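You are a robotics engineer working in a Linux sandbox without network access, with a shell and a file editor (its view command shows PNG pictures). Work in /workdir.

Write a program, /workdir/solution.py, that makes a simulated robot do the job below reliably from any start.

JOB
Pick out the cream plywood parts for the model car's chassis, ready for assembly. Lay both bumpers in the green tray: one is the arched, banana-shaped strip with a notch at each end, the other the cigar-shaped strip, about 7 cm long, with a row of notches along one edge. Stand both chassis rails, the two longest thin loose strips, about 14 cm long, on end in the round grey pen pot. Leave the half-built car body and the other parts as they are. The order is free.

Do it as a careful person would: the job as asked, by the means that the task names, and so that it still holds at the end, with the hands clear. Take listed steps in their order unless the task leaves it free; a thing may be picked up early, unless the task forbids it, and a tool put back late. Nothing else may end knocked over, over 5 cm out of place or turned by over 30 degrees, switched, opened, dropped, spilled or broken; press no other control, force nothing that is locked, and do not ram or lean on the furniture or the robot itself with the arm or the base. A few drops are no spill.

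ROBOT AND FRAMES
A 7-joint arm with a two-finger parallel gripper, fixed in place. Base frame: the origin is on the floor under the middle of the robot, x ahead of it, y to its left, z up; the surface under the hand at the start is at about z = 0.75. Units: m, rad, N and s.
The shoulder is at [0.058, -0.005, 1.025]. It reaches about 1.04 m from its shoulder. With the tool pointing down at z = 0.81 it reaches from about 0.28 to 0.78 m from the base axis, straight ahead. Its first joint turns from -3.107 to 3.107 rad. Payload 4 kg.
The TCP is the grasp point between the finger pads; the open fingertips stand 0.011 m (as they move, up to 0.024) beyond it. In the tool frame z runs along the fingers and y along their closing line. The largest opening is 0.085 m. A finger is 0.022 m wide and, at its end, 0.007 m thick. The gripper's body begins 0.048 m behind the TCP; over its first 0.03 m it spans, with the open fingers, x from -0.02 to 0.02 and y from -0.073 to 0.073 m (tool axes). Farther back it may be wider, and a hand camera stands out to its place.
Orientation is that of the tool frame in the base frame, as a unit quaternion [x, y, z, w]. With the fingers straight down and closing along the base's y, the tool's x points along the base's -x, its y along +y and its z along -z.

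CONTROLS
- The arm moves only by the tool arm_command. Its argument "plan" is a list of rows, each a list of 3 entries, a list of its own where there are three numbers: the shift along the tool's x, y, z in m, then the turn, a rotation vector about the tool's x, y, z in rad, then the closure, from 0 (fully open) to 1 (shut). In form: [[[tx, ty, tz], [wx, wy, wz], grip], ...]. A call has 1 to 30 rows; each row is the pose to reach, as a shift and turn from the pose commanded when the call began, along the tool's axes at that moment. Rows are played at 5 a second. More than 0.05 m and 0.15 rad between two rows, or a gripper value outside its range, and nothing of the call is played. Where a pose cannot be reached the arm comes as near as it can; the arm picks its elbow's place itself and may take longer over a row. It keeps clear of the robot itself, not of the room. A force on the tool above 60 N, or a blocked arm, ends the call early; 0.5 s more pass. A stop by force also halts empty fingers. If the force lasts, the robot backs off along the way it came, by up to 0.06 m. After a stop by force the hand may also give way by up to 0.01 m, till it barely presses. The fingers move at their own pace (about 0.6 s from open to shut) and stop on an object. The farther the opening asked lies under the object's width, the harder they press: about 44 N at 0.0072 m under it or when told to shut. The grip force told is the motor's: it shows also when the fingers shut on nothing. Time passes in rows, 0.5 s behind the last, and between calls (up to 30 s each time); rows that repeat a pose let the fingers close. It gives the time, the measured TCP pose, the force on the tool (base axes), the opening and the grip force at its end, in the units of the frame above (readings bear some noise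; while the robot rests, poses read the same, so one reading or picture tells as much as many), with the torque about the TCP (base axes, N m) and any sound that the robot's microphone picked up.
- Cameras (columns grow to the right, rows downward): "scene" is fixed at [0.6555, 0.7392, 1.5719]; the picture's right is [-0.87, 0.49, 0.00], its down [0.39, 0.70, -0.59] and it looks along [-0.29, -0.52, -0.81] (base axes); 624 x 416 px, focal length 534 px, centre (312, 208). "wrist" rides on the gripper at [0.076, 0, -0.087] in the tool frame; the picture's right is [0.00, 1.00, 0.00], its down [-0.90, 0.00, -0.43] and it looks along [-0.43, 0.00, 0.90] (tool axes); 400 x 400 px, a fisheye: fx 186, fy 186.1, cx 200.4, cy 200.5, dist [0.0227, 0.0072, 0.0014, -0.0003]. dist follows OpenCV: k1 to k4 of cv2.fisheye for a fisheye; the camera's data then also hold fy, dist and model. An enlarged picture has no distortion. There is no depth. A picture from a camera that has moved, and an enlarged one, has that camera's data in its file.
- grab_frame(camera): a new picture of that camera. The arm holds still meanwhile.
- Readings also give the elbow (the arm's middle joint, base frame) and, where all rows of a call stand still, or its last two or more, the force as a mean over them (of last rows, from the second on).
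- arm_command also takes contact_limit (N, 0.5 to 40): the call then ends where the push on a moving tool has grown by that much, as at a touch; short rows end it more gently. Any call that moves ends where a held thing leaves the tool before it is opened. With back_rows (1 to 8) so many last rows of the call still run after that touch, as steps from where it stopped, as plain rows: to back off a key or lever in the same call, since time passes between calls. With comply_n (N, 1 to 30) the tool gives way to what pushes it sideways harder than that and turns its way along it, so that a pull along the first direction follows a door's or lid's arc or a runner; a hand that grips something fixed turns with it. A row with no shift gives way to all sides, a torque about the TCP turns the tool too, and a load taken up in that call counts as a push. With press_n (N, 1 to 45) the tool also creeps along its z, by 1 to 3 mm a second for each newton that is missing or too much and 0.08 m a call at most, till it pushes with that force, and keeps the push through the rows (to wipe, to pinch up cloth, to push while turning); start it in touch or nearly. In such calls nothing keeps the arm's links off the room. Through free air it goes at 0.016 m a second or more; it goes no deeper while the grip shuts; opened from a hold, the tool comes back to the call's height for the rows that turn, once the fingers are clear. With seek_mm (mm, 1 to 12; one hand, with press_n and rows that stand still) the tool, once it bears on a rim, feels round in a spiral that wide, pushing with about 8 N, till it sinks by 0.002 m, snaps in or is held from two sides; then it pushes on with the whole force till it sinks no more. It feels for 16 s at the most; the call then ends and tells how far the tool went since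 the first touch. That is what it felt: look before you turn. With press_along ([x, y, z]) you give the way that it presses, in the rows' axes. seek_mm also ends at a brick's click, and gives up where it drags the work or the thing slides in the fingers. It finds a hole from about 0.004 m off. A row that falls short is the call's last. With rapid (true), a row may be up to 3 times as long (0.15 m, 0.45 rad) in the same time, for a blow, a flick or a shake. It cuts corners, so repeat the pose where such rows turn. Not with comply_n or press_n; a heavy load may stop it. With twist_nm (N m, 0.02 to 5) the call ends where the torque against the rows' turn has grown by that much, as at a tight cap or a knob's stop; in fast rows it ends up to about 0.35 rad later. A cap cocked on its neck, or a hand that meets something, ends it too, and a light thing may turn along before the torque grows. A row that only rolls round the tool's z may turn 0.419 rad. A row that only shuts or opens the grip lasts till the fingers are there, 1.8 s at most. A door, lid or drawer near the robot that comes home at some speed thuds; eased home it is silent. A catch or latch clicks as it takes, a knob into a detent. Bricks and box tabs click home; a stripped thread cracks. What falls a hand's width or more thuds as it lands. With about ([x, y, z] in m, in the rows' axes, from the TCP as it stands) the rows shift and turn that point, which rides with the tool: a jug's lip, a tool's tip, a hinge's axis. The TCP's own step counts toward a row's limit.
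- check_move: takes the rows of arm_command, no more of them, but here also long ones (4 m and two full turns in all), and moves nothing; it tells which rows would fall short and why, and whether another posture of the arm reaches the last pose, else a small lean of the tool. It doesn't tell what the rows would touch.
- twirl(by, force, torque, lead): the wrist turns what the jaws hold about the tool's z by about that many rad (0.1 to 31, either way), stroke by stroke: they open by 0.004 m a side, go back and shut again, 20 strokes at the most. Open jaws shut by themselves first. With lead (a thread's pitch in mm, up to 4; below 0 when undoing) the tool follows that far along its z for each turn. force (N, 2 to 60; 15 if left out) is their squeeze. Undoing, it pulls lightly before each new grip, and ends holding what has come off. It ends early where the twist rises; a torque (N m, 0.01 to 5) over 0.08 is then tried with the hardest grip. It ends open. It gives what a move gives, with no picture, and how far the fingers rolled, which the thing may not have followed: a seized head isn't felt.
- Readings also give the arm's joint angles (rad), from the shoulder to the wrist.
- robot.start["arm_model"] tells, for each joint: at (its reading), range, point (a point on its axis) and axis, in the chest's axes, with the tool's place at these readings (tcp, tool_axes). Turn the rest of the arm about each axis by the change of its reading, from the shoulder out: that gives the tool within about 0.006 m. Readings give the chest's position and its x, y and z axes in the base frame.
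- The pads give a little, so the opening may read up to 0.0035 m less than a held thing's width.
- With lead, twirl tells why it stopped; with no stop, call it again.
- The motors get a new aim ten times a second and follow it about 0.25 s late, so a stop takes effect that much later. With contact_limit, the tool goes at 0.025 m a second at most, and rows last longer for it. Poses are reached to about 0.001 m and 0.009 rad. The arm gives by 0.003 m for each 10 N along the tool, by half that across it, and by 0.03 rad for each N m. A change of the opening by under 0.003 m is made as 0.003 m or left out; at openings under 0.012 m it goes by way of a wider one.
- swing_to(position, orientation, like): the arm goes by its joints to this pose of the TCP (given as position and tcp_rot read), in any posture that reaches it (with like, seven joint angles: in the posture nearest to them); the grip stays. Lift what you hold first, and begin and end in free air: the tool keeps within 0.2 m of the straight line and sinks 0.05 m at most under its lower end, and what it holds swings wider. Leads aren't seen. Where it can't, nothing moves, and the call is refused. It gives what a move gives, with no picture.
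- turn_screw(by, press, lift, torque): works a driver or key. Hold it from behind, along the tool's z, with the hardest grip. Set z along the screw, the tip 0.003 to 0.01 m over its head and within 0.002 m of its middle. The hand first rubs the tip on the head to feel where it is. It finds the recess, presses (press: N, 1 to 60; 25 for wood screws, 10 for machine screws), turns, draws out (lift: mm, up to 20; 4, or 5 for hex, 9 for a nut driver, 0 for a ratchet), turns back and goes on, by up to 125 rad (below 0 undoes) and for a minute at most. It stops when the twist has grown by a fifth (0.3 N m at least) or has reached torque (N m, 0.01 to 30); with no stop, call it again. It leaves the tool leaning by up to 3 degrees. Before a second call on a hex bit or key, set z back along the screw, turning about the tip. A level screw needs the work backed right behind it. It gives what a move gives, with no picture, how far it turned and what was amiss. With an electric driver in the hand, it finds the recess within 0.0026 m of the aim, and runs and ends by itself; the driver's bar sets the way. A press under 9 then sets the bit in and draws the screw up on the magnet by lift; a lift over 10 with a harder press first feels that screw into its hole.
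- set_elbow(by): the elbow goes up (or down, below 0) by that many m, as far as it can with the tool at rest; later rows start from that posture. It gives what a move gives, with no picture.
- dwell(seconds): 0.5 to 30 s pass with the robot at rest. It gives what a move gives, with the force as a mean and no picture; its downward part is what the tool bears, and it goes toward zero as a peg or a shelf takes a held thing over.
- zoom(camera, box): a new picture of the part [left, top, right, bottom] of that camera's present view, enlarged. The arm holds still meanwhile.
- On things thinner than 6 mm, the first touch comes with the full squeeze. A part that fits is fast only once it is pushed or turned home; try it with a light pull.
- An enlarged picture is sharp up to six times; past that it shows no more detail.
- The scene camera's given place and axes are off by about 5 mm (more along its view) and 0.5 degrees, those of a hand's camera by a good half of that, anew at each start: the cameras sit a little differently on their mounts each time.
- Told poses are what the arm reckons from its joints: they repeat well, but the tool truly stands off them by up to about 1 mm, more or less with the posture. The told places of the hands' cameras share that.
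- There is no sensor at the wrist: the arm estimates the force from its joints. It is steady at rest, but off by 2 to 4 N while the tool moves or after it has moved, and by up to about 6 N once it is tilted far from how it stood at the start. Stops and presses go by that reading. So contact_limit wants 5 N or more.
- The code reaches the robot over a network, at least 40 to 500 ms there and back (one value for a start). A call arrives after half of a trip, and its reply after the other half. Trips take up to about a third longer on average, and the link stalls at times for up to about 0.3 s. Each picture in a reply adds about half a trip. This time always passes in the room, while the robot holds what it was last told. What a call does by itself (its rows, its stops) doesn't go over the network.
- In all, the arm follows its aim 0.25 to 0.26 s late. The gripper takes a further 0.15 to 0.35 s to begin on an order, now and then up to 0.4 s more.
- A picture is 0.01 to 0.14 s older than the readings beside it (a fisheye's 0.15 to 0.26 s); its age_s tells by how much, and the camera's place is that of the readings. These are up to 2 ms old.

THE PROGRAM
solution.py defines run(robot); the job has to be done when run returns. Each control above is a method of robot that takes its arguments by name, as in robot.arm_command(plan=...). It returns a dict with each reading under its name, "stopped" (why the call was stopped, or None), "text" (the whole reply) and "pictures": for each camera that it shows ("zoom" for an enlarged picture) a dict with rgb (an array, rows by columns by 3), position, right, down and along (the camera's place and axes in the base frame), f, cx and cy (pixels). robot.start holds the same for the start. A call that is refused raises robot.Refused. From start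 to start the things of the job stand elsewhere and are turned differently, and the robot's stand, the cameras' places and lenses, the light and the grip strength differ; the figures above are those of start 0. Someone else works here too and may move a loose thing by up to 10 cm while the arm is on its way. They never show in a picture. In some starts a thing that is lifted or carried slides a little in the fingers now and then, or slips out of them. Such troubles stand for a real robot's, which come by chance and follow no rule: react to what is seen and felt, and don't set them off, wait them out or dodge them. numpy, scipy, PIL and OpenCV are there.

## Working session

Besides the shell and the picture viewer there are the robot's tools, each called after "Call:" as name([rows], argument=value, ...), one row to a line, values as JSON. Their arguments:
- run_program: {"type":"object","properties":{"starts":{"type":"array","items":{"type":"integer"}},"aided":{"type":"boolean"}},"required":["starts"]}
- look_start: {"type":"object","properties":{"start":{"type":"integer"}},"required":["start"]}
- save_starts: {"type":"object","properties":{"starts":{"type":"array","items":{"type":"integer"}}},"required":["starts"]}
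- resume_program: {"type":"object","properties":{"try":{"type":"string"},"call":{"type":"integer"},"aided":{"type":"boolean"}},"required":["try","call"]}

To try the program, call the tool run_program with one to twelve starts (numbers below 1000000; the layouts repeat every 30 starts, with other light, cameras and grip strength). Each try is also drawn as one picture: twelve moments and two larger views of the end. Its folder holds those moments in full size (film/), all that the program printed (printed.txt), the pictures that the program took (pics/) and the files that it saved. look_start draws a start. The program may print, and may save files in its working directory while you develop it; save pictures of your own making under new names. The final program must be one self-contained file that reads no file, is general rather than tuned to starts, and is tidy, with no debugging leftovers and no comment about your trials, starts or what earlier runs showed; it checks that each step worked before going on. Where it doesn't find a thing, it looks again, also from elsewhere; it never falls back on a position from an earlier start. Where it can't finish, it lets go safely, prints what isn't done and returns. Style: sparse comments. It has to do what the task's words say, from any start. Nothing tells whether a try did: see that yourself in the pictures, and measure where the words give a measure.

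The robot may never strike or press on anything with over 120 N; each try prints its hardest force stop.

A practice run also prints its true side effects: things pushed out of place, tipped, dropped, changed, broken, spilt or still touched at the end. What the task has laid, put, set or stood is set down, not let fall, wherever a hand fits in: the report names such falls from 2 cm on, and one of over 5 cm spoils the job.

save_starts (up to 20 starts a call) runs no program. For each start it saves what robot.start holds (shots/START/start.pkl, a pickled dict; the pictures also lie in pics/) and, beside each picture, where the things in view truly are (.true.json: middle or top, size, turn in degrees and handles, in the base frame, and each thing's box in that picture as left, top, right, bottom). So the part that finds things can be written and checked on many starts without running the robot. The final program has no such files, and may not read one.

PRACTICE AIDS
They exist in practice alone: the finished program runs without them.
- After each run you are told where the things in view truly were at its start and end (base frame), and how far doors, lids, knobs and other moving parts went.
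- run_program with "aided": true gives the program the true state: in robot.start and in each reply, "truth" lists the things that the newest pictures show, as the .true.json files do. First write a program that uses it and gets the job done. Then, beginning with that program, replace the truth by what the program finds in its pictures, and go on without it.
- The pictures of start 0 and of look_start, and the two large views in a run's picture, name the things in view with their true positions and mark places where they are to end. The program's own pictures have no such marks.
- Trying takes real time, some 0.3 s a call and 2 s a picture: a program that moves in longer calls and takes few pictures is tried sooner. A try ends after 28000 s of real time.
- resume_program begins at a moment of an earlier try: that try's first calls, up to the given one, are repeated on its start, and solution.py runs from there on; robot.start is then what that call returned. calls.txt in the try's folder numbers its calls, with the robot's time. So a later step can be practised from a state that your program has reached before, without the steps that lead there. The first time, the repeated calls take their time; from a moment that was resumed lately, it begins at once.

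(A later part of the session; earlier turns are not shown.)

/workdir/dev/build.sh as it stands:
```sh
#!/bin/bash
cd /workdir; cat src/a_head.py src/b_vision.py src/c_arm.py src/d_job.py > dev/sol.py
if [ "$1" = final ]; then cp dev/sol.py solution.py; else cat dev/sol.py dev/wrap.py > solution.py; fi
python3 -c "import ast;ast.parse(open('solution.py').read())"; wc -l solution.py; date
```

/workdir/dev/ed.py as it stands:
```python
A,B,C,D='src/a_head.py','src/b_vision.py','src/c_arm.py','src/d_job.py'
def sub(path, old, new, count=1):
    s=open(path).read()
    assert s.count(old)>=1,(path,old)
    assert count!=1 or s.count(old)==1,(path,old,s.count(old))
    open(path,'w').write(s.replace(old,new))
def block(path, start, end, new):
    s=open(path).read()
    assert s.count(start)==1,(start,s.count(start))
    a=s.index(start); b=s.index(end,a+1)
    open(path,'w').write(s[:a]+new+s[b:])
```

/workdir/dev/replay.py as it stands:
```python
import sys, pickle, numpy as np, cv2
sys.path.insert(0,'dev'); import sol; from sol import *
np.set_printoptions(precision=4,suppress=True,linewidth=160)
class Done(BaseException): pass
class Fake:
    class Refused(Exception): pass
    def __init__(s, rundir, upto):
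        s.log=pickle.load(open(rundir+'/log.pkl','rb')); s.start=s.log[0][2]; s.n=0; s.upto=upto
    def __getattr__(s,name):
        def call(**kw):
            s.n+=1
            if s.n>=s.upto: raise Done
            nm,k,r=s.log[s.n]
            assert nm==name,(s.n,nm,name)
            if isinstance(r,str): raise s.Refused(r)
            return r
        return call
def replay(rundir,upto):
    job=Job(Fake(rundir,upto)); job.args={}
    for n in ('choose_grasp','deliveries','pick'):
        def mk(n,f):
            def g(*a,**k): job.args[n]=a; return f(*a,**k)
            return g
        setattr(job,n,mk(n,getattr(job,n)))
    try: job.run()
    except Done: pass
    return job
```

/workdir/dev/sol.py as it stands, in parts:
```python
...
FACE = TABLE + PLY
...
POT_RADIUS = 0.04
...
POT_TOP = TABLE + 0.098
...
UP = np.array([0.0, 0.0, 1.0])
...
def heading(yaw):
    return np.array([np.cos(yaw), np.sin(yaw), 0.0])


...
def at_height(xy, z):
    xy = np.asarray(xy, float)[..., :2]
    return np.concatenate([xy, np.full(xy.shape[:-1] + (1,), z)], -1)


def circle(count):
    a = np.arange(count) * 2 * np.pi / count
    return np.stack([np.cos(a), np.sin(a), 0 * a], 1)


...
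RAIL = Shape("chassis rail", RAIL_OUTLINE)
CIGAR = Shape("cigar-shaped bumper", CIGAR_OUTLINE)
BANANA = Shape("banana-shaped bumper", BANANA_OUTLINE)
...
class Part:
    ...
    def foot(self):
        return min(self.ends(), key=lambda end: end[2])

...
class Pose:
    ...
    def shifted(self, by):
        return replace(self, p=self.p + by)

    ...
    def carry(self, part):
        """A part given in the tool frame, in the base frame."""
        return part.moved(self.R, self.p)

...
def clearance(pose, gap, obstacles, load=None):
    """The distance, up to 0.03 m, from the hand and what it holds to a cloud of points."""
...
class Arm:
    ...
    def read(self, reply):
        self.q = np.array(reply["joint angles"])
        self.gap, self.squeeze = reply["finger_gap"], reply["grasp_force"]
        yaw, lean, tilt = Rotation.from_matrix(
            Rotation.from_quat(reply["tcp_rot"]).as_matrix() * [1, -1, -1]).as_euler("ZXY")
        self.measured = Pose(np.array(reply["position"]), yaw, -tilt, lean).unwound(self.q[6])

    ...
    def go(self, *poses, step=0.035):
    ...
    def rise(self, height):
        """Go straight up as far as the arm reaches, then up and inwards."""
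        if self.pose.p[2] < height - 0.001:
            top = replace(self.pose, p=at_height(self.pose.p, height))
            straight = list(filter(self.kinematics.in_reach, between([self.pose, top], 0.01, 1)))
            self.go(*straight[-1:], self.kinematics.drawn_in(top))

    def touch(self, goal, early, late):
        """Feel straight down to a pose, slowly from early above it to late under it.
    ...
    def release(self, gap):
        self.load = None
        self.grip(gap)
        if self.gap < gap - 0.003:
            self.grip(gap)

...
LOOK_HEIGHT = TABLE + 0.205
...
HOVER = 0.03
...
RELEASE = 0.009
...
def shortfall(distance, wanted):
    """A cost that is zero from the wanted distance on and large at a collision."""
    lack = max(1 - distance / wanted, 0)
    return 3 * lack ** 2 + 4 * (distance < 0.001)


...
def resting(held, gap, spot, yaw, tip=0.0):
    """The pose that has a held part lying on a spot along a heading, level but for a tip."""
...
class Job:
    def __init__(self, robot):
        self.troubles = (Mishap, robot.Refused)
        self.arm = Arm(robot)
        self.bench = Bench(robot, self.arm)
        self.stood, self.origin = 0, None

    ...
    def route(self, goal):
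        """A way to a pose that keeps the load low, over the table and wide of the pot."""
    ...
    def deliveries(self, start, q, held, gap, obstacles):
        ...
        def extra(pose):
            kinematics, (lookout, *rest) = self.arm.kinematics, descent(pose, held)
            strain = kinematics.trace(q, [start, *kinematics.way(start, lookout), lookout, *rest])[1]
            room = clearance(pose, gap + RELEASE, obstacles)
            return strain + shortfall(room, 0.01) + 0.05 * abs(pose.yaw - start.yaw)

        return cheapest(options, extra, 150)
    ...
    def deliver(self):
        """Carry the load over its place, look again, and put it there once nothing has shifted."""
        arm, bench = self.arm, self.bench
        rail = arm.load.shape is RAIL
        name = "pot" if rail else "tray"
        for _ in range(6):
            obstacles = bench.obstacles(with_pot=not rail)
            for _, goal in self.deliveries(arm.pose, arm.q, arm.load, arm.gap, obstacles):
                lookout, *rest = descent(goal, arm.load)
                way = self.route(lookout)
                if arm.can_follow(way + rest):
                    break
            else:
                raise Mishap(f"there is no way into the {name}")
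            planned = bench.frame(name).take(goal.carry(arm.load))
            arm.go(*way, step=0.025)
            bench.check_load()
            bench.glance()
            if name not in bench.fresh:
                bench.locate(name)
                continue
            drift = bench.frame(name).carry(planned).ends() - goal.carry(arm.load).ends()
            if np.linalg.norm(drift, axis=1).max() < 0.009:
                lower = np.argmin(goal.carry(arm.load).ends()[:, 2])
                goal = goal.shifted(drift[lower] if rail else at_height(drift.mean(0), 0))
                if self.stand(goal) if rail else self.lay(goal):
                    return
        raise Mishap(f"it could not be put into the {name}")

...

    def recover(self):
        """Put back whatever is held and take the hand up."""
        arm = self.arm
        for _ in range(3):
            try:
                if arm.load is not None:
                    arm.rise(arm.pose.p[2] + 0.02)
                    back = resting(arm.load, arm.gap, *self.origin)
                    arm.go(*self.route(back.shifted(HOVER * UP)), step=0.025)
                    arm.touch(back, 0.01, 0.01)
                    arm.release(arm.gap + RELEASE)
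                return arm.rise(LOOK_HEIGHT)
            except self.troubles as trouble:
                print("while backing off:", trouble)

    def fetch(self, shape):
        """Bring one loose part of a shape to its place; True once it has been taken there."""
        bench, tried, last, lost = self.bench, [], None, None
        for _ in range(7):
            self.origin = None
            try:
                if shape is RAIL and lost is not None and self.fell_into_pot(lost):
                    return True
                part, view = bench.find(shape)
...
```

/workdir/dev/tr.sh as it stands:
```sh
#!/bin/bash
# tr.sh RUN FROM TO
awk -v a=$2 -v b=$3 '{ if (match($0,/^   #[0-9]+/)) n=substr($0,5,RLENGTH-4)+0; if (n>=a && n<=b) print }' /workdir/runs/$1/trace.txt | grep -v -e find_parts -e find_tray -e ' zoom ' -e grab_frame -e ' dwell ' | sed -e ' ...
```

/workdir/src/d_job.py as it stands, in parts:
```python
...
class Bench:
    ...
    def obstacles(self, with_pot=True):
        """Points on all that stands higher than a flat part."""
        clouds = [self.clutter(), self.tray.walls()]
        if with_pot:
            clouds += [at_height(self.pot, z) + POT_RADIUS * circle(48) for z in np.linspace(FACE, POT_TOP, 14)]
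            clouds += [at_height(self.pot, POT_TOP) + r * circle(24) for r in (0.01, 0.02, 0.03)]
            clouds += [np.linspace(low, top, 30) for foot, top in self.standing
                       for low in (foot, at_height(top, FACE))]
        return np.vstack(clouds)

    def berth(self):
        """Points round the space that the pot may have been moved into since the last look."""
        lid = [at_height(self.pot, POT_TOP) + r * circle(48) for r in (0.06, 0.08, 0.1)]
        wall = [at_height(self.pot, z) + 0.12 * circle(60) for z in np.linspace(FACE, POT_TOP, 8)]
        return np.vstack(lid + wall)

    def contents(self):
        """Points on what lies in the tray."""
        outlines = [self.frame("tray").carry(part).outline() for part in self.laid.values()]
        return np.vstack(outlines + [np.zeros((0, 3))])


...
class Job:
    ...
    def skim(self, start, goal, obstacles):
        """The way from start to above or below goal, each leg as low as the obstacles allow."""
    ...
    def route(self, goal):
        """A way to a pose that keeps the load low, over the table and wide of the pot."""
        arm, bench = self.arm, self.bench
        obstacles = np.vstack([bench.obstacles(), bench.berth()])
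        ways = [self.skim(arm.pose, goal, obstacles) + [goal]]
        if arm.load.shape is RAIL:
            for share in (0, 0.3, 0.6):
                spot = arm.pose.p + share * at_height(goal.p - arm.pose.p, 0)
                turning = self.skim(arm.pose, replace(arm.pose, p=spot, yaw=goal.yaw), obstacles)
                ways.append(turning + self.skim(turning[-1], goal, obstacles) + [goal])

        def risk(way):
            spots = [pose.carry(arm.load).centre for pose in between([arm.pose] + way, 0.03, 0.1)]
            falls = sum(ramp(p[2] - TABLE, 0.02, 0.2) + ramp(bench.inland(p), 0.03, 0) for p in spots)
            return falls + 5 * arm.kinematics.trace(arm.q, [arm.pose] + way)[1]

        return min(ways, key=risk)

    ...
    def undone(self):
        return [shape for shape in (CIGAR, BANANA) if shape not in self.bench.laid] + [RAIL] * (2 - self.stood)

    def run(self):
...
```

```bash
cd /workdir; python - <<'E'
import pickle,numpy as np
for run in ('003_start0','004_start0','005_start0','011_start0','016_start0'):
    log=pickle.load(open(f'runs/{run}/log.pkl','rb')); last=None
    for i,e in enumerate(log):
        r=e[-1]
        if not isinstance(r,dict): continue
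        if run=='005_start0' and 14<i<25: print('   ',i,e[0],r.get('t'),r.get('position'),r.get('stopped'),r.get('ft_force'))
        for t in r.get('truth',[]):
            if t['name']=='pen pot' and 'centre' in t and t['centre']!=last: last=t['centre']; print(run,i,t)
E
grep -l "moved" runs/*/printed.txt; for r in runs/0[01]*; do if [ ! -f $r/log.pkl ]; then echo -n "$r "; fi; done
```

```text
003_start0 0 {'name': 'pen pot', 'centre': [0.497, 0.411, 0.799], 'size': [0.08, 0.08, 0.098], 'yaw': -54.0, 'tilt': 0, 'foot_top_z': [0.75, 0.848]}
004_start0 0 {'name': 'pen pot', 'centre': [0.497, 0.411, 0.799], 'size': [0.08, 0.08, 0.098], 'yaw': -54.0, 'tilt': 0, 'foot_top_z': [0.75, 0.848]}
005_start0 0 {'name': 'pen pot', 'centre': [0.497, 0.411, 0.799], 'size': [0.08, 0.08, 0.098], 'yaw': -54.0, 'tilt': 0, 'foot_top_z': [0.75, 0.848]}
    15 grab_frame None None None None
    16 zoom None None None None
    17 arm_command 42.4 [0.5143, 0.3702, 0.9554] None [0.6, -0.5, -1.5]
    18 grab_frame None None None None
    19 zoom None None None None
    20 check_move None None None None
    21 arm_command 49.0 [0.5139, 0.3702, 0.9554] None [1.1, -0.2, -1.2]
    22 arm_command 51.2 [0.5841, 0.4081, 0.8866] None [0.9, 0.1, -0.2]
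005_start0 22 {'name': 'pen pot', 'centre': [0.441, 0.433, 0.799], 'size': [0.08, 0.08, 0.098], 'yaw': -55.0, 'tilt': 0, 'foot_top_z': [0.75, 0.848]}
    23 grab_frame None None None None
005_start0 23 {'name': 'pen pot', 'centre': [0.438, 0.434, 0.799], 'size': [0.08, 0.08, 0.098], 'yaw': -55.0, 'tilt': 0, 'foot_top_z': [0.75, 0.848]}
    24 arm_command 53.5 [0.5842, 0.4087, 0.8066] None [0.7, -0.4, 0.1]
005_start0 24 {'name': 'pen pot', 'centre': [0.425, 0.439, 0.799], 'size': [0.08, 0.08, 0.098], 'yaw': -56.0, 'tilt': 0, 'foot_top_z': [0.75, 0.848]}
005_start0 238 {'name': 'pen pot', 'centre': [0.425, 0.438, 0.799], 'size': [0.08, 0.08, 0.098], 'yaw': -56.0, 'tilt': 0, 'foot_top_z': [0.75, 0.848]}
005_start0 239 {'name': 'pen pot', 'centre': [0.426, 0.438, 0.799], 'size': [0.08, 0.08, 0.098], 'yaw': -56.0, 'tilt': 0, 'foot_top_z': [0.75, 0.848]}
011_start0 0 {'name': 'pen pot', 'centre': [0.497, 0.411, 0.799], 'size': [0.08, 0.08, 0.098], 'yaw': -54.0, 'tilt': 0, 'foot_top_z': [0.75, 0.848]}
011_start0 55 {'name': 'pen pot', 'centre': [0.496, 0.41, 0.799], 'size': [0.08, 0.08, 0.098], 'yaw': -54.0, 'tilt': 0, 'foot_top_z': [0.75, 0.848]}
011_start0 104 {'name': 'pen pot', 'centre': [0.497, 0.41, 0.799], 'size': [0.08, 0.08, 0.098], 'yaw': -55.0, 'tilt': 0, 'foot_top_z': [0.75, 0.848]}
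011_start0 225 {'name': 'pen pot', 'centre': [0.496, 0.41, 0.799], 'size': [0.08, 0.08, 0.098], 'yaw': -54.0, 'tilt': 0, 'foot_top_z': [0.75, 0.848]}
016_start0 0 {'name': 'pen pot', 'centre': [0.497, 0.411, 0.799], 'size': [0.08, 0.08, 0.098], 'yaw': -54.0, 'tilt': 0, 'foot_top_z': [0.75, 0.848]}
016_start0 73 {'name': 'pen pot', 'centre': [0.492, 0.409, 0.799], 'size': [0.08, 0.08, 0.098], 'yaw': -54.0, 'tilt': 0, 'foot_top_z': [0.75, 0.848]}
runs/009_start0/printed.txt
runs/010_start0/printed.txt
runs/020_start5/printed.txt
runs/021_start0/printed.txt
runs/006_start0 runs/007_start0 runs/008_start0 runs/009_start0 runs/010_start0 runs/013_start0 runs/015_start25 runs/017_start15 
```

```bash
cd /workdir; cat > dev/e6.py <<'E'
import sys; sys.path.insert(0,'dev')
from ed import *
block(D, '    def berth(self):', '    def contents(', '''    def berth(self):
        """Points some way round the pot, which may have been nudged since the last look."""
        return np.vstack([at_height(self.pot, z) + 0.06 * circle(32) for z in np.linspace(FACE, POT_TOP, 9)])

''')
sub(D, '''            for share in (0, 0.3, 0.6):
                spot = arm.pose.p + share * at_height(goal.p - arm.pose.p, 0)
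                turning = self.skim(arm.pose, replace(arm.pose, p=spot, yaw=goal.yaw), obstacles)
''', '''            spots = list(np.linspace(arm.pose.p, goal.p, 5)[:4])
            spots += [at_height(bench.pot, 0) - 0.17 * heading(goal.yaw + a) for a in (-0.8, 0, 0.8)]
            for spot in spots:
                stage = replace(arm.pose, p=at_height(spot, arm.pose.p[2]), yaw=goal.yaw)
                turning = self.skim(arm.pose, stage, obstacles)
''')
E
python dev/e6.py; dev/build.sh
(OMP_NUM_THREADS=1 timeout 560 python dev/t24.py 024_start18 024_start4 024_start14 024_start13 > /tmp/a.txt 2>&1 &  OMP_NUM_THREADS=1 timeout 560 python dev/t24.py 024_start27 024_start16 024_start17 024_start29 > /tmp/b.txt 2>&1; wait); cat /tmp/a.txt /tmp/b.txt | grep -A1 -E "chass|024" | grep -v -e "^--" -e cigar
```

```text
1670 solution.py
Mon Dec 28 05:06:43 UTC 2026
024_start18
  chass old risk 13.8 n=27 33455677899abccdeefghhijkll
        new risk  8.2 n=25 3333333334455689bdfghhhjl 1.9s strain 0.07
  chass old risk  5.0 n= 5 lllll
        new risk  5.0 n= 5 lllll 0.3s strain 0.03
  chass old risk 24.9 n=36 58abbbbccccdddeeeffffggghhhiiijjjkkk
        new risk 17.4 n=35 33334444455558bdgggggggghhhhhggggik 1.6s strain 0.32
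024_start4
  chass old risk 13.3 n=20 58abbccdeeffgghhijjj
        new risk  8.9 n=30 4444444444444443369cccefgggghj 1.5s strain 0.10
  chass old risk 33.9 n=48 58abbbbbbccccdddddeeeeeffffgggghhhhiiiijjjkkkkll
        new risk 22.1 n=47 3333444445555566666668bdfggggggggghhhhhhhhhhhjl 1.8s strain 0.45
024_start14
  chass old risk 15.8 n=28 456677899aabccddeffghhijjkll
        new risk 10.1 n=25 334445677777887acfhhhhhjl 1.4s strain 0.02
024_start13
  chass old risk 10.8 n=17 578abcddefgghijkk
        new risk 10.8 n=16 58abdefgghhhggik 1.5s strain 0.03
024_start27
  chass old risk 16.2 n=32 3344566778899abbccdeeffghhijjkll
        new risk 10.0 n=25 444565567777777acfhhhhhjl 1.8s strain 0.01
  chass old risk 30.9 n=44 58abbbbbcccccddddeeeeffffgggghhhiiijjjjkkkll
        new risk 25.9 n=43 33334444479beeeeffffgggggggggghhhhhhhhhhhjl 2.2s strain 0.34
024_start16
  chass old risk 15.9 n=32 3344566778899aabccddeefgghhijjkk
        new risk  8.8 n=26 3333345555455568acegghhgik 2.2s strain 0.18
024_start17
  chass old risk 18.9 n=28 58abbbcccddeeefffgghhhiiijjj
        new risk 14.1 n=26 3333468bddeeeeffffgggggggj 1.5s strain 0.10
  chass old risk 14.8 n=24 56889aabbccdeefgghiijkll
        new risk  9.1 n=21 445556677779beghhhhjl 1.1s strain 0.16
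024_start29
  chass old risk 10.8 n=22 344567889abcddefghiijj
        new risk  8.8 n=21 3344544679abdeggggghj 2.0s strain 0.02
  chass old risk 15.4 n=21 58addeeeffgghhiijkkll
        new risk 10.4 n=25 44444444476669behhhhhhhjl 1.2s strain 0.06
```

```bash
cd /workdir; cat > dev/e7.py <<'E'
import sys; sys.path.insert(0,'dev')
from ed import *
sub(D, '''            return strain + shortfall(room, 0.01) + 0.05 * abs(pose.yaw - start.yaw)''',
'''            return strain + shortfall(room, 0.01) + (0.15 if held.shape is RAIL else 0.05) * abs(pose.yaw - start.yaw)''')
sub(D, '''            room = clearance(pose, gap + RELEASE, obstacles)
            return strain + shortfall(room, 0.01) + (0.15 if held.shape is RAIL else 0.05) * abs(pose.yaw - start.yaw)''',
'''            room = clearance(pose, gap + RELEASE, obstacles)
            turning = (0.15 if held.shape is RAIL else 0.05) * abs(pose.yaw - start.yaw)
            return strain + shortfall(room, 0.01) + turning''')
sub(D, '''            arm.go(*way, step=0.025)
''', '''            arm.go(*way, step=0.03)
''')
block(D, '    def recover(self):', '    def fetch(', '''    def recover(self):
        """Put back whatever is held, or else down where it is, and take the hand up."""
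        arm = self.arm
        for attempt in range(3):
            try:
                if arm.load is not None:
                    if attempt < 2:
                        arm.rise(arm.pose.p[2] + 0.02)
                        back = resting(arm.load, arm.gap, *self.origin)
                        arm.go(*self.route(back.shifted(HOVER * UP)), step=0.03)
                    else:
                        back = arm.pose.shifted((FACE - arm.pose.carry(arm.load).foot()[2]) * UP)
                    arm.touch(back, 0.01, 0.01)
                    arm.release(arm.gap + RELEASE)
                return arm.rise(LOOK_HEIGHT)
            except Exception as trouble:
                print("while backing off:", trouble)

''')
sub(D, '''            except self.troubles as trouble:
                print(trouble)
            self.recover()''', '''            except Exception as trouble:
                print(trouble)
            self.recover()''')
sub(D, '''        self.troubles = (Mishap, robot.Refused)
        self.arm = Arm(robot)
''', '''        self.robot, self.arm = robot, Arm(robot)
''')
sub(D, "except self.troubles as trouble:", "except (Mishap, self.robot.Refused) as trouble:")
E
python dev/e7.py; dev/build.sh; python -m pyflakes dev/sol.py 2>&1 | head; awk 'length>110 {print FILENAME": "FNR": "length}' src/*.py; python - <<'E'
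import ast,re
s=open('/workdir/dev/sol.py').read()
t=ast.parse(s)
names=set()
for n in ast.walk(t):
    if isinstance(n,(ast.FunctionDef,ast.ClassDef)): names.add(n.name)
for n in t.body:
    if isinstance(n,ast.Assign):
        for x in n.targets:
            if isinstance(x,ast.Name): names.add(x.id)
    if isinstance(n,(ast.Import,ast.ImportFrom)):
        for a in n.names: names.add(a.asname or a.name)
print([n for n in names if len(re.findall(r'\b'+n+r'\b',s))<2])
E
```

```text
1673 solution.py
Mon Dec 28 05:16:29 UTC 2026
python3.13: No module named pyflakes
src/d_job.py: 438: 112
src/d_job.py: 714: 111
[]
```

```bash
cd /workdir; sed -n '438p;714p' src/d_job.py; cat > dev/e8.py <<'E'
import sys; sys.path.insert(0,'dev')
from ed import *
sub(D, '''            clouds += [at_height(self.pot, z) + POT_RADIUS * circle(48) for z in np.linspace(FACE, POT_TOP, 14)]
''', '''            clouds += [at_height(self.pot, z) + POT_RADIUS * circle(48)
                       for z in np.linspace(FACE, POT_TOP, 14)]
''')
sub(D, '''        return [shape for shape in (CIGAR, BANANA) if shape not in self.bench.laid] + [RAIL] * (2 - self.stood)
''', '''        bumpers = [shape for shape in (CIGAR, BANANA) if shape not in self.bench.laid]
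        return bumpers + [RAIL] * (2 - self.stood)
''')
E
python dev/e8.py; dev/build.sh
```

```text
            clouds += [at_height(self.pot, z) + POT_RADIUS * circle(48) for z in np.linspace(FACE, POT_TOP, 14)]
        return [shape for shape in (CIGAR, BANANA) if shape not in self.bench.laid] + [RAIL] * (2 - self.stood)
1675 solution.py
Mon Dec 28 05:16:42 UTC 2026
```

Call:
run_program(starts=[48,56,53,30,31,32,33,35,37,38,39,45], aided=true)

```text
start 48: the program ran to its end; ended at 470 s after 210 calls; force stops 0; side effects: none; picture: runs/025_start48/film.png
truly, at the start (base frame, m): front bumper middle [0.643, -0.123, 0.751], turned -12.0 degrees; parts tray top [0.557, -0.362, 0.751], turned -167.0 degrees; rear bumper middle [0.667, -0.09, 0.751], turned -49.0 degrees; chassis rail middle [0.356, -0.359, 0.751], turned -152.0 degrees; pen pot middle [0.565, 0.049, 0.799], turned 30.0 degrees; chassis rail middle [0.495, 0.228, 0.751], turned 67.0 degrees; parts tray middle [0.557, -0.362, 0.758], turned -167.0 degrees
truly, at the end (base frame, m): front bumper middle [0.558, -0.369, 0.753], turned -167.0 degrees; parts tray top [0.557, -0.362, 0.751], turned -167.0 degrees; rear bumper middle [0.551, -0.338, 0.753], turned 13.0 degrees; chassis rail middle [0.561, 0.057, 0.811], turned -108.0 degrees; pen pot middle [0.565, 0.049, 0.799], turned 30.0 degrees; chassis rail middle [0.566, 0.043, 0.81], turned 88.0 degrees; parts tray middle [0.557, -0.362, 0.758], turned -167.0 degrees; spoked wheel middle [0.704, -0.232, 0.751], turned 6.0 degrees; spoked wheel middle [0.753, -0.232, 0.751], turned 10.0 degrees; floor plate middle [0.747, -0.199, 0.754], turned -123.0 degrees; seat side middle [0.742, -0.176, 0.751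], turned -68.0 degrees; plywood sheet middle [0.725, -0.485, 0.751], turned -8.0 degrees; hub disc middle [0.766, -0.455, 0.751], turned -8.0 degrees; spoked wheel middle [0.789, -0.23, 0.751], turned -44.0 degrees; spoked wheel middle [0.779, -0.2, 0.751], turned -6.0 degrees; wing mirror middle [0.755, -0.14, 0.751], turned -116.0 degrees
#130 chassis rail: the fingers missed it
#210 Both bumpers lie in the tray and both rails stand in the pot.
#210 cpu 190

start 56: the program ran to its end; ended at 1862 s after 487 calls; force stops 0; side effects: none; picture: runs/025_start56/film.png
truly, at the start (base frame, m): front bumper middle [0.577, 0.474, 0.751], turned 33.0 degrees; parts tray top [0.643, 0.297, 0.751], turned 5.0 degrees; rear bumper middle [0.571, 0.514, 0.751], turned -4.0 degrees; chassis rail middle [0.561, 0.101, 0.751], turned 56.0 degrees; pen pot middle [0.234, 0.697, 0.799], turned -136.0 degrees; chassis rail middle [0.427, 0.361, 0.751], turned 150.0 degrees
truly, at the end (base frame, m): front bumper middle [0.643, 0.288, 0.753], turned 5.0 degrees; parts tray top [0.643, 0.297, 0.751], turned 5.0 degrees; rear bumper middle [0.641, 0.316, 0.753], turned 7.0 degrees; chassis rail middle [0.223, 0.694, 0.811], turned -164.0 degrees; pen pot middle [0.218, 0.691, 0.799], turned -132.0 degrees; chassis rail middle [0.227, 0.689, 0.811], turned -164.0 degrees; parts tray middle [0.643, 0.297, 0.758], turned 5.0 degrees; spoked wheel middle [0.697, 0.44, 0.751], turned 51.0 degrees; floor plate middle [0.704, 0.494, 0.754], turned -78.0 degrees; spoked wheel middle [0.731, 0.475, 0.751], turned 55.0 degrees; seat side middle [0.684, 0.506, 0.751], turned -23.0 degrees; wing mirror middle [0.668, 0.541, 0.751], turned -71.0 degrees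; spoked wheel middle [0.727, 0.516, 0.751], turned 39.0 degrees; spoked wheel middle [0.756, 0.502, 0.751], turned 1.0 degrees; dashboard middle [0.583, 0.571, 0.751], turned -64.0 degrees; hub disc middle [0.636, 0.568, 0.751], turned 15.0 degrees
#165 chassis rail: the part slipped out of the fingers
#271 chassis rail: not found
#374 chassis rail: not found
#479 chassis rail: not found
#487 Not seen in place: chassis rail
#487 cpu 1248

start 53: the program ran to its end; ended at 456 s after 210 calls; force stops 0; side effects: none; picture: runs/025_start53/film.png
truly, at the start (base frame, m): front bumper middle [0.643, -0.173, 0.751], turned -12.0 degrees; parts tray top [0.514, -0.444, 0.751], turned 2.0 degrees; rear bumper middle [0.667, -0.14, 0.751], turned -49.0 degrees; chassis rail middle [0.359, -0.315, 0.751], turned 171.0 degrees; pen pot middle [0.563, 0.01, 0.799], turned -116.0 degrees; chassis rail middle [0.364, -0.143, 0.751], turned -101.0 degrees
truly, at the end (base frame, m): front bumper middle [0.515, -0.453, 0.753], turned 1.0 degrees; parts tray top [0.514, -0.444, 0.751], turned 2.0 degrees; rear bumper middle [0.514, -0.419, 0.753], turned 0.0 degrees; chassis rail middle [0.57, 0.009, 0.81], turned -159.0 degrees; pen pot middle [0.563, 0.01, 0.799], turned -116.0 degrees; chassis rail middle [0.364, -0.143, 0.751], turned -101.0 degrees; parts tray middle [0.514, -0.444, 0.758], turned 2.0 degrees; spoked wheel middle [0.704, -0.282, 0.751], turned 6.0 degrees; plywood sheet middle [0.725, -0.535, 0.751], turned -8.0 degrees; spoked wheel middle [0.753, -0.281, 0.751], turned 10.0 degrees; floor plate middle [0.747, -0.249, 0.754], turned -123.0 degrees; hub disc middle [0.766, -0.504, 0.751], turned -8.0 degrees; seat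 side middle [0.742, -0.226, 0.751], turned -68.0 degrees; spoked wheel middle [0.789, -0.28, 0.751], turned -44.0 degrees; spoked wheel middle [0.779, -0.249, 0.751], turned -6.0 degrees; wing mirror middle [0.755, -0.19, 0.751], turned -116.0 degrees
#152 chassis rail: there is no safe way to take it
#177 chassis rail: there is no safe way to take it
#202 chassis rail: there is no safe way to take it
#210 Not seen in place: chassis rail
#210 cpu 185

start 30: the program ran to its end; ended at 378 s after 173 calls; force stops 0; side effects: none; picture: runs/025_start30/film.png
truly, at the start (base frame, m): front bumper middle [0.577, 0.403, 0.751], turned 33.0 degrees; parts tray top [0.658, 0.207, 0.751], turned 40.0 degrees; rear bumper middle [0.571, 0.444, 0.751], turned -4.0 degrees; chassis rail middle [0.535, 0.259, 0.751], turned 64.0 degrees; pen pot middle [0.497, 0.411, 0.799], turned -54.0 degrees; chassis rail middle [0.177, 0.374, 0.751], turned -85.0 degrees
truly, at the end (base frame, m): front bumper middle [0.662, 0.2, 0.753], turned 40.0 degrees; parts tray top [0.657, 0.207, 0.751], turned 40.0 degrees; rear bumper middle [0.669, 0.213, 0.756], turned -51.0 degrees; chassis rail middle [0.519, 0.411, 0.82], turned -149.0 degrees; pen pot middle [0.493, 0.411, 0.799], turned -51.0 degrees; chassis rail middle [0.477, 0.431, 0.82], turned -72.0 degrees; parts tray middle [0.657, 0.207, 0.758], turned 40.0 degrees; spoked wheel middle [0.697, 0.369, 0.751], turned 51.0 degrees; spoked wheel middle [0.731, 0.405, 0.751], turned 55.0 degrees; floor plate middle [0.704, 0.423, 0.754], turned -78.0 degrees; seat side middle [0.684, 0.435, 0.751], turned -23.0 degrees; spoked wheel middle [0.727, 0.445, 0.751], turned 39.0 degrees; wing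 mirror middle [0.668, 0.47, 0.751], turned -71.0 degrees; spoked wheel middle [0.756, 0.432, 0.751], turned 1.0 degrees; plywood sheet middle [0.891, 0.205, 0.751], turned 37.0 degrees; dashboard middle [0.583, 0.5, 0.751], turned -64.0 degrees
#173 Both bumpers lie in the tray and both rails stand in the pot.
#173 cpu 133

start 31: the program ran to its end; ended at 473 s after 192 calls; force stops 0; side effects: none; picture: runs/025_start31/film.png
truly, at the start (base frame, m): front bumper middle [0.648, 0.404, 0.751], turned 33.0 degrees; parts tray top [0.713, 0.182, 0.751], turned 130.0 degrees; rear bumper middle [0.641, 0.444, 0.751], turned -4.0 degrees; chassis rail middle [0.545, 0.167, 0.751], turned -103.0 degrees; pen pot middle [0.503, 0.461, 0.799], turned -2.0 degrees; chassis rail middle [0.276, 0.374, 0.751], turned -126.0 degrees
truly, at the end (base frame, m): front bumper middle [0.707, 0.177, 0.753], turned 130.0 degrees; parts tray top [0.713, 0.182, 0.751], turned 130.0 degrees; rear bumper middle [0.728, 0.194, 0.753], turned -50.0 degrees; chassis rail middle [0.506, 0.485, 0.819], turned -125.0 degrees; pen pot middle [0.503, 0.461, 0.799], turned -2.0 degrees; chassis rail middle [0.5, 0.466, 0.81], turned -61.0 degrees; parts tray middle [0.713, 0.182, 0.758], turned 130.0 degrees; spoked wheel middle [0.768, 0.369, 0.751], turned 51.0 degrees; floor plate middle [0.775, 0.423, 0.754], turned -78.0 degrees; spoked wheel middle [0.802, 0.405, 0.751], turned 55.0 degrees; seat side middle [0.755, 0.435, 0.751], turned -23.0 degrees; wing mirror middle [0.739, 0.47, 0.751], turned -71.0 degrees; spoked wheel middle [0.798, 0.445, 0.751], turned 39.0 degrees; spoked wheel middle [0.826, 0.432, 0.751], turned 1.0 degrees; plywood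 sheet middle [0.962, 0.205, 0.751], turned 37.0 degrees; dashboard middle [0.654, 0.5, 0.751], turned -64.0 degrees
#149 chassis rail: the fingers missed it
#192 Both bumpers lie in the tray and both rails stand in the pot.
#192 cpu 152

start 32: the program ran to its end; ended at 480 s after 190 calls; force stops 0; side effects: none; picture: runs/025_start32/film.png
truly, at the start (base frame, m): front bumper middle [0.542, 0.439, 0.751], turned 33.0 degrees; parts tray top [0.661, 0.274, 0.751], turned -117.0 degrees; rear bumper middle [0.535, 0.479, 0.751], turned -4.0 degrees; chassis rail middle [0.701, -0.038, 0.751], turned -5.0 degrees; pen pot middle [0.379, 0.48, 0.799], turned -116.0 degrees; chassis rail middle [0.147, 0.637, 0.751], turned -22.0 degrees
truly, at the end (base frame, m): front bumper middle [0.655, 0.278, 0.753], turned 64.0 degrees; parts tray top [0.661, 0.274, 0.751], turned -117.0 degrees; rear bumper middle [0.68, 0.266, 0.753], turned -117.0 degrees; chassis rail middle [0.701, -0.038, 0.751], turned -5.0 degrees; pen pot middle [0.379, 0.48, 0.799], turned -116.0 degrees; chassis rail middle [0.147, 0.637, 0.751], turned -22.0 degrees; parts tray middle [0.661, 0.274, 0.758], turned -117.0 degrees; spoked wheel middle [0.662, 0.405, 0.751], turned 51.0 degrees; spoked wheel middle [0.696, 0.44, 0.751], turned 55.0 degrees; floor plate middle [0.669, 0.458, 0.754], turned -78.0 degrees; seat side middle [0.649, 0.471, 0.751], turned -23.0 degrees; spoked wheel middle [0.692, 0.481, 0.751], turned 39.0 degrees; spoked wheel middle [0.72, 0.467, 0.751], turned 1.0 degrees; wing mirror middle [0.633, 0.506, 0.751], turned -71.0 degrees; plywood sheet middle [0.856, 0.241, 0.751], turned 37.0 degrees; hub disc middle [0.863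, 0.291, 0.751], turned 37.0 degrees
#109 chassis rail: there is no safe way to take it
#120 chassis rail: there is no safe way to take it
#141 chassis rail: there is no safe way to take it
#152 chassis rail: there is no safe way to take it
#173 chassis rail: there is no safe way to take it
#184 chassis rail: there is no safe way to take it
#190 Not seen in place: chassis rail, chassis rail
#190 cpu 219

start 33: the program ran to its end; ended at 1532 s after 421 calls; force stops 0; side effects: none; picture: runs/025_start33/film.png
truly, at the start (base frame, m): front bumper middle [0.643, -0.123, 0.751], turned -12.0 degrees; parts tray top [0.521, -0.29, 0.751], turned -147.0 degrees; rear bumper middle [0.667, -0.09, 0.751], turned -49.0 degrees; chassis rail middle [0.372, -0.227, 0.751], turned 94.0 degrees; pen pot middle [0.571, 0.025, 0.799], turned 88.0 degrees; chassis rail middle [0.336, -0.112, 0.751], turned 88.0 degrees; parts tray middle [0.521, -0.29, 0.758], turned -147.0 degrees
truly, at the end (base frame, m): front bumper middle [0.526, -0.297, 0.753], turned 32.0 degrees; parts tray top [0.521, -0.29, 0.751], turned -147.0 degrees; rear bumper middle [0.507, -0.268, 0.753], turned 31.0 degrees; chassis rail middle [0.571, 0.019, 0.81], turned 101.0 degrees; pen pot middle [0.571, 0.025, 0.799], turned 88.0 degrees; chassis rail middle [0.557, 0.004, 0.819], turned 83.0 degrees; parts tray middle [0.521, -0.29, 0.758], turned -147.0 degrees; spoked wheel middle [0.704, -0.232, 0.751], turned 6.0 degrees; floor plate middle [0.747, -0.199, 0.754], turned -123.0 degrees; seat side middle [0.742, -0.176, 0.751], turned -68.0 degrees; spoked wheel middle [0.753, -0.232, 0.751], turned 10.0 degrees; wing mirror middle [0.755, -0.14, 0.751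], turned -116.0 degrees; dashboard middle [0.716, -0.059, 0.751], turned -109.0 degrees; spoked wheel middle [0.779, -0.2, 0.751], turned -6.0 degrees; hub disc middle [0.751, -0.098, 0.751], turned -30.0 degrees; spoked wheel middle [0.789, -0.23, 0.751], turned -44.0 degrees
#108 chassis rail: there is no safe way to take it
#299 chassis rail: not found
#413 chassis rail: not found
#421 Not seen in place: chassis rail
#421 cpu 986

start 35: the program ran to its end; ended at 413 s after 173 calls; force stops 0; side effects: none; picture: runs/025_start35/film.png
truly, at the start (base frame, m): front bumper middle [0.577, 0.403, 0.751], turned 33.0 degrees; parts tray top [0.72, 0.229, 0.751], turned 138.0 degrees; rear bumper middle [0.571, 0.444, 0.751], turned -4.0 degrees; chassis rail middle [0.367, 0.174, 0.751], turned -79.0 degrees; pen pot middle [0.435, 0.461, 0.799], turned 39.0 degrees; chassis rail middle [0.094, 0.387, 0.751], turned 149.0 degrees
truly, at the end (base frame, m): front bumper middle [0.726, 0.235, 0.753], turned -42.0 degrees; parts tray top [0.72, 0.229, 0.751], turned 138.0 degrees; rear bumper middle [0.706, 0.213, 0.753], turned -41.0 degrees; chassis rail middle [0.441, 0.486, 0.82], turned -72.0 degrees; pen pot middle [0.435, 0.461, 0.799], turned 39.0 degrees; chassis rail middle [0.441, 0.459, 0.81], turned 179.0 degrees; parts tray middle [0.72, 0.229, 0.758], turned 138.0 degrees; spoked wheel middle [0.697, 0.369, 0.751], turned 51.0 degrees; spoked wheel middle [0.731, 0.405, 0.751], turned 55.0 degrees; floor plate middle [0.704, 0.423, 0.754], turned -78.0 degrees; plywood sheet middle [0.891, 0.205, 0.751], turned 37.0 degrees; seat side middle [0.684, 0.435, 0.751], turned -23.0 degrees; hub disc middle [0.898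, 0.256, 0.751], turned 37.0 degrees; spoked wheel middle [0.756, 0.432, 0.751], turned 1.0 degrees; spoked wheel middle [0.727, 0.445, 0.751], turned 39.0 degrees; wing mirror middle [0.668, 0.47, 0.751], turned -71.0 degrees
#173 Both bumpers lie in the tray and both rails stand in the pot.
#173 cpu 144

start 37: the program ran to its end; ended at 350 s after 171 calls; force stops 0; side effects: none; picture: runs/025_start37/film.png
truly, at the start (base frame, m): front bumper middle [0.542, 0.439, 0.751], turned 33.0 degrees; parts tray top [0.617, 0.285, 0.751], turned -128.0 degrees; rear bumper middle [0.535, 0.479, 0.751], turned -4.0 degrees; chassis rail middle [0.421, 0.29, 0.751], turned -160.0 degrees; pen pot middle [0.264, 0.613, 0.799], turned -58.0 degrees; chassis rail middle [0.088, 0.464, 0.751], turned -129.0 degrees
truly, at the end (base frame, m): front bumper middle [0.611, 0.29, 0.753], turned 50.0 degrees; parts tray top [0.617, 0.285, 0.751], turned -128.0 degrees; rear bumper middle [0.634, 0.273, 0.753], turned 51.0 degrees; chassis rail middle [0.288, 0.611, 0.819], turned -153.0 degrees; pen pot middle [0.263, 0.613, 0.799], turned -58.0 degrees; chassis rail middle [0.267, 0.618, 0.811], turned -158.0 degrees; parts tray middle [0.617, 0.285, 0.758], turned -128.0 degrees; knock-out middle [0.656, 0.397, 0.751], turned 51.0 degrees; spoked wheel middle [0.662, 0.405, 0.751], turned 51.0 degrees; floor plate middle [0.669, 0.458, 0.754], turned -78.0 degrees; spoked wheel middle [0.696, 0.44, 0.751], turned 55.0 degrees; seat side middle [0.649, 0.471, 0.751], turned -23.0 degrees; wing mirror middle [0.633, 0.506, 0.751], turned -71.0 degrees; spoked wheel middle [0.692, 0.481, 0.751], turned 39.0 degrees; spoked wheel middle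 [0.72, 0.467, 0.751], turned 1.0 degrees; dashboard middle [0.548, 0.536, 0.751], turned -64.0 degrees
#171 Both bumpers lie in the tray and both rails stand in the pot.
#171 cpu 121

start 38: the program ran to its end; ended at 352 s after 175 calls; force stops 0; side effects: none; picture: runs/025_start38/film.png
truly, at the start (base frame, m): front bumper middle [0.577, 0.403, 0.751], turned 33.0 degrees; parts tray top [0.693, 0.198, 0.751], turned -45.0 degrees; rear bumper middle [0.571, 0.444, 0.751], turned -4.0 degrees; chassis rail middle [0.639, 0.115, 0.751], turned -59.0 degrees; pen pot middle [0.457, 0.425, 0.799], turned -138.0 degrees; chassis rail middle [0.409, 0.297, 0.751], turned 124.0 degrees; parts tray middle [0.693, 0.198, 0.758], turned -45.0 degrees
truly, at the end (base frame, m): front bumper middle [0.699, 0.204, 0.753], turned -46.0 degrees; parts tray top [0.693, 0.198, 0.751], turned -45.0 degrees; rear bumper middle [0.684, 0.206, 0.756], turned 45.0 degrees; chassis rail middle [0.455, 0.431, 0.81], turned -50.0 degrees; pen pot middle [0.457, 0.425, 0.799], turned -138.0 degrees; chassis rail middle [0.455, 0.412, 0.812], turned 139.0 degrees; parts tray middle [0.693, 0.198, 0.758], turned -45.0 degrees; spoked wheel middle [0.697, 0.369, 0.751], turned 51.0 degrees; spoked wheel middle [0.731, 0.405, 0.751], turned 55.0 degrees; floor plate middle [0.704, 0.423, 0.754], turned -78.0 degrees; seat side middle [0.684, 0.435, 0.751], turned -23.0 degrees; plywood sheet middle [0.891, 0.205, 0.751], turned 37.0 degrees; spoked wheel middle [0.756, 0.432, 0.751], turned 1.0 degrees; spoked wheel middle [0.727, 0.445, 0.751], turned 39.0 degrees; hub disc middle [0.898, 0.256, 0.751], turned 37.0 degrees; wing mirror middle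 [0.668, 0.47, 0.751], turned -71.0 degrees
#175 Both bumpers lie in the tray and both rails stand in the pot.
#175 cpu 129

start 39: the program ran to its end; ended at 370 s after 175 calls; force stops 0; side effects: none; picture: runs/025_start39/film.png
truly, at the start (base frame, m): front bumper middle [0.643, -0.123, 0.751], turned -12.0 degrees; parts tray top [0.596, -0.314, 0.751], turned 107.0 degrees; rear bumper middle [0.667, -0.09, 0.751], turned -49.0 degrees; chassis rail middle [0.473, -0.366, 0.751], turned 79.0 degrees; pen pot middle [0.564, 0.118, 0.799], turned -173.0 degrees; chassis rail middle [0.323, -0.019, 0.751], turned -121.0 degrees; parts tray middle [0.596, -0.314, 0.758], turned 107.0 degrees
truly, at the end (base frame, m): front bumper middle [0.588, -0.317, 0.753], turned -74.0 degrees; parts tray top [0.596, -0.314, 0.751], turned 107.0 degrees; rear bumper middle [0.614, -0.309, 0.753], turned -72.0 degrees; chassis rail middle [0.568, 0.093, 0.82], turned 125.0 degrees; pen pot middle [0.564, 0.118, 0.799], turned -173.0 degrees; chassis rail middle [0.557, 0.141, 0.819], turned -40.0 degrees; parts tray middle [0.596, -0.314, 0.758], turned 107.0 degrees; spoked wheel middle [0.704, -0.232, 0.751], turned 6.0 degrees; spoked wheel middle [0.753, -0.232, 0.751], turned 10.0 degrees; floor plate middle [0.747, -0.199, 0.754], turned -123.0 degrees; seat side middle [0.742, -0.176, 0.751], turned -68.0 degrees; spoked wheel middle [0.779, -0.2, 0.751], turned -6.0 degrees; wing mirror middle [0.755, -0.14, 0.751], turned -116.0 degrees; spoked wheel middle [0.789, -0.23, 0.751], turned -44.0 degrees; hub disc middle [0.751, -0.098, 0.751], turned -30.0 degrees; dashboard middle [0.716, -0.059, 0.751], turned -109.0 degrees
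#175 Both bumpers lie in the tray and both rails stand in the pot.
#175 cpu 124

start 45: the program ran to its end; ended at 503 s after 200 calls; force stops 0; side effects: none; picture: runs/025_start45/film.png
truly, at the start (base frame, m): front bumper middle [0.577, 0.403, 0.751], turned 33.0 degrees; parts tray top [0.612, 0.236, 0.751], turned 79.0 degrees; rear bumper middle [0.571, 0.444, 0.751], turned -4.0 degrees; chassis rail middle [0.373, 0.142, 0.751], turned 107.0 degrees; pen pot middle [0.239, 0.649, 0.799], turned 130.0 degrees; chassis rail middle [0.477, 0.449, 0.751], turned 155.0 degrees
truly, at the end (base frame, m): front bumper middle [0.604, 0.237, 0.753], turned 78.0 degrees; parts tray top [0.612, 0.236, 0.751], turned 79.0 degrees; rear bumper middle [0.632, 0.231, 0.753], turned 79.0 degrees; chassis rail middle [0.245, 0.644, 0.81], turned 176.0 degrees; pen pot middle [0.239, 0.648, 0.799], turned 130.0 degrees; chassis rail middle [0.253, 0.659, 0.815], turned 8.0 degrees; parts tray middle [0.612, 0.236, 0.758], turned 79.0 degrees; spoked wheel middle [0.697, 0.369, 0.751], turned 51.0 degrees; floor plate middle [0.704, 0.423, 0.754], turned -78.0 degrees; seat side middle [0.684, 0.435, 0.751], turned -23.0 degrees; spoked wheel middle [0.731, 0.405, 0.751], turned 55.0 degrees; wing mirror middle [0.668, 0.47, 0.751], turned -71.0 degrees; dashboard middle [0.583, 0.5, 0.751], turned -64.0 degrees; spoked wheel middle [0.727, 0.445, 0.751], turned 39.0 degrees; hub disc middle [0.636, 0.497, 0.751], turned 15.0 degrees; side panel middle [0.562, 0.549, 0.807], turned 63.0 degrees
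#152 chassis rail: the fingers missed it
#200 Both bumpers lie in the tray and both rails stand in the pot.
#200 cpu 154
```

```bash
cd /workdir; cat dev/t4.py; dev/tr.sh 025_start53 142 153 220; dev/tr.sh 025_start32 100 121 220;  dev/tr.sh 025_start33 98 109 220
```

```text
from replay import *
job=replay(sys.argv[1],int(sys.argv[2]))
part,flat,failed=job.args['choose_grasp']
tall=job.bench.obstacles()
pickle.dump((part,flat,tall,job.bench.solid,job.bench.grid.low,job.bench.levels,job.arm.q,job.arm.pose),open('/workdir/dev/g.pkl','wb'))
rows=[]
for cost,g in grasp_options(part.shape):
    pose,gap,_=g.on(part)
    a=clearance(pose,gap,flat); b=[clearance(pose.shifted(u*UP),gap,tall) for u in (0,.015,.03,.045)]
    rows.append((-min(b),cost,g.along,g.facing,np.degrees(g.tilt),a,*b,job.arm.kinematics.in_reach(pose)))
print(part)
for r in sorted(rows):
    if r[-1]: print(np.array(r))
print('unreachable',sum(not r[-1] for r in rows),'of',len(rows))
im=cv2.cvtColor((job.bench.solid.sum(0)*28).astype(np.uint8),cv2.COLOR_GRAY2BGR)
g=job.bench.grid
im=cv2.resize(im,None,fx=6,fy=6,interpolation=cv2.INTER_NEAREST)
px=lambda p:((p[...,:2]-g.low)/g.step*6+3).astype(int)
for p in px(part.outline()): cv2.circle(im,tuple(p),1,(0,255,0),-1)
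for p in px(flat): cv2.circle(im,tuple(p),1,(0,0,255),-1)
c=px(part.centre); im=im[max(c[1]-350,0):c[1]+350,max(c[0]-350,0):c[0]+350]
cv2.imwrite('dev/o.png',im[::-1])
 find_standing -> [[[0.5382, -0.0011, 0.753], [0.6082, 0.0244, 0.868]]] (0.4s)
 count_standing -> 1 (1.2s)
   #144 rows=8 t=318.2 p=[0.3032, -0.1311, 0.9546] gap=0.0248 g=0.0 q=[-0.32, 0.04, 0.19, 2.14, -0.01, 0.96, 0.11]  
 find_pot -> [[0.5618, 0.0095], 0.8083] (0.6s)
 find -> [<chassi c=[0.3641, -0.1422, 0.753] yaw=-101.0 pitch=0.0 s=0.965>, view] (8.4s)
   #148 rows=3 t=330.5 p=[0.3279, -0.04, 0.9548] gap=0.0248 g=0.0 q=[-0.14, 0.03, 0.02, 2.15, 0.0, 0.96, 0.03]  
 find_pot -> [[0.5631, 0.0085], 0.8815] (0.9s)
   #150 rows=6 t=334.6 p=[0.2681, -0.192, 0.9552] gap=0.0248 g=0.0 q=[-0.45, 0.05, 0.32, 2.13, -0.02, 0.96, 0.16]  
 find_pot -> [[0.2429, -0.2077], 0.5822] (0.7s)
   #152 rows=3 t=337.3 p=[0.3075, -0.1197, 0.9552] gap=0.0248 g=0.0 q=[-0.29, 0.04, 0.17, 2.14, -0.0, 0.96, 0.09]  
 choose_grasp -> None (0.1s)
>> chassis rail: there is no safe way to take it
   #153 rows=8 t=340.4 p=[0.4868, 0.0068, 0.9555] gap=0.0248 g=0.0 q=[-0.01, 0.37, -0.03, 1.71, 0.01, 1.06, -0.01]  
   #101 rows=20 t=253.3 p=[0.1301, 0.5643, 0.9552] gap=0.0719 g=0.1 q=[1.31, 0.71, -0.28, 1.15, 0.19, 1.31, -0.23]  
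 find_pot -> [[0.379, 0.4758], 1.4954] (0.6s)
 find -> [<chassi c=[0.1485, 0.6367, 0.753] yaw=-22.8 pitch=0.0 s=0.957>, view] (8.8s)
   #105 rows=3 t=266.3 p=[0.0451, 0.5841, 0.9547] gap=0.0719 g=0.1 q=[1.45, 0.75, -0.31, 1.08, 0.22, 1.35, -0.24]  
 find_pot -> [[0.3185, 0.6807], 0.4886] (0.5s)
   #107 rows=6 t=269.6 p=[0.217, 0.5436, 0.9551] gap=0.0719 g=0.0 q=[1.16, 0.7, -0.24, 1.17, 0.16, 1.3, -0.2]  
 find_pot -> [[0.3788, 0.4773], 1.8356] (0.7s)
   #109 rows=3 t=272.6 p=[0.1315, 0.5626, 0.955] gap=0.0719 g=0.0 q=[1.3, 0.7, -0.28, 1.16, 0.19, 1.3, -0.23]  
 choose_grasp -> None (0.1s)
>> chassis rail: there is no safe way to take it
   #110 rows=9 t=275.4 p=[0.331, 0.418, 0.9551] gap=0.0719 g=0.0 q=[0.88, 0.53, -0.18, 1.46, 0.1, 1.16, -0.17]  
 find_pot -> [[0.3799, 0.4783], 2.0280] (0.6s)
   #112 rows=9 t=279.5 p=[0.1314, 0.5629, 0.9546] gap=0.0719 g=0.1 q=[1.3, 0.71, -0.29, 1.16, 0.2, 1.31, -0.23]  
 find_pot -> [[0.379, 0.4763], 1.5290] (0.8s)
 find -> [<chassi c=[0.1484, 0.6368, 0.753] yaw=-22.8 pitch=0.0 s=0.957>, view] (9.8s)
   #116 rows=3 t=293.5 p=[0.0447, 0.5838, 0.9546] gap=0.0719 g=0.1 q=[1.44, 0.75, -0.33, 1.08, 0.23, 1.35, -0.24]  
 find_pot -> [[0.3234, 0.6784], 0.4523] (0.5s)
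   #118 rows=6 t=296.9 p=[0.2179, 0.5432, 0.9551] gap=0.0719 g=0.0 q=[1.15, 0.7, -0.26, 1.17, 0.17, 1.3, -0.21]  
 find_pot -> [[0.3792, 0.477], 1.8547] (0.6s)
   #120 rows=3 t=299.9 p=[0.1316, 0.5624, 0.955] gap=0.0719 g=0.1 q=[1.3, 0.7, -0.3, 1.16, 0.2, 1.3, -0.24]  
 choose_grasp -> None (0.1s)
>> chassis rail: there is no safe way to take it
   #121 rows=9 t=302.7 p=[0.3319, 0.4169, 0.9558] gap=0.0719 g=0.0 q=[0.89, 0.53, -0.16, 1.45, 0.08, 1.16, -0.16]  
   #98 rows=6 t=220.7 p=[0.3101, -0.1106, 0.9542] gap=0.072 g=0.1 q=[-1.1, 0.08, -0.72, 2.13, 0.06, 0.96, -0.0]  
 find_pot -> [[0.5681, 0.0215], 0.7819] (0.5s)
 find -> [<chassi c=[0.3357, -0.1116, 0.753] yaw=88.3 pitch=0.0 s=0.962>, view] (7.7s)
   #102 rows=3 t=232.1 p=[0.3107, -0.1112, 1.0049] gap=0.072 g=0.0 q=[-1.12, -0.01, -0.69, 2.01, -0.01, 1.14, 0.1]  
   #103 swing_to rows=0 t=235.8 p=[0.3295, -0.015, 1.005] gap=0.072 g=0.0 q=[-0.16, -0.03, -0.1, 2.03, -0.0, 1.15, 0.02]  
   #104 rows=2 t=236.9 p=[0.3298, -0.0147, 0.9549] gap=0.072 g=0.1 q=[-0.16, 0.04, -0.1, 2.14, 0.01, 0.96, 0.0]  
 find_pot -> [[0.568, 0.0225], 0.7866] (0.5s)
   #106 rows=6 t=240.2 p=[0.2728, -0.1854, 0.9549] gap=0.072 g=0.0 q=[-0.5, 0.05, 0.24, 2.13, -0.02, 0.96, 0.15]  
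 find_pot -> [[0.5691, 0.0231], 0.5021] (0.5s)
   #108 rows=3 t=242.8 p=[0.3135, -0.1032, 0.9554] gap=0.072 g=0.1 q=[-0.32, 0.04, 0.07, 2.14, 0.0, 0.96, 0.06]  
 choose_grasp -> None (0.1s)
>> chassis rail: there is no safe way to take it
   #109 rows=8 t=245.3 p=[0.4931, 0.0207, 0.9546] gap=0.072 g=0.0 q=[0.03, 0.39, -0.03, 1.68, 0.01, 1.07, -0.02]  
```

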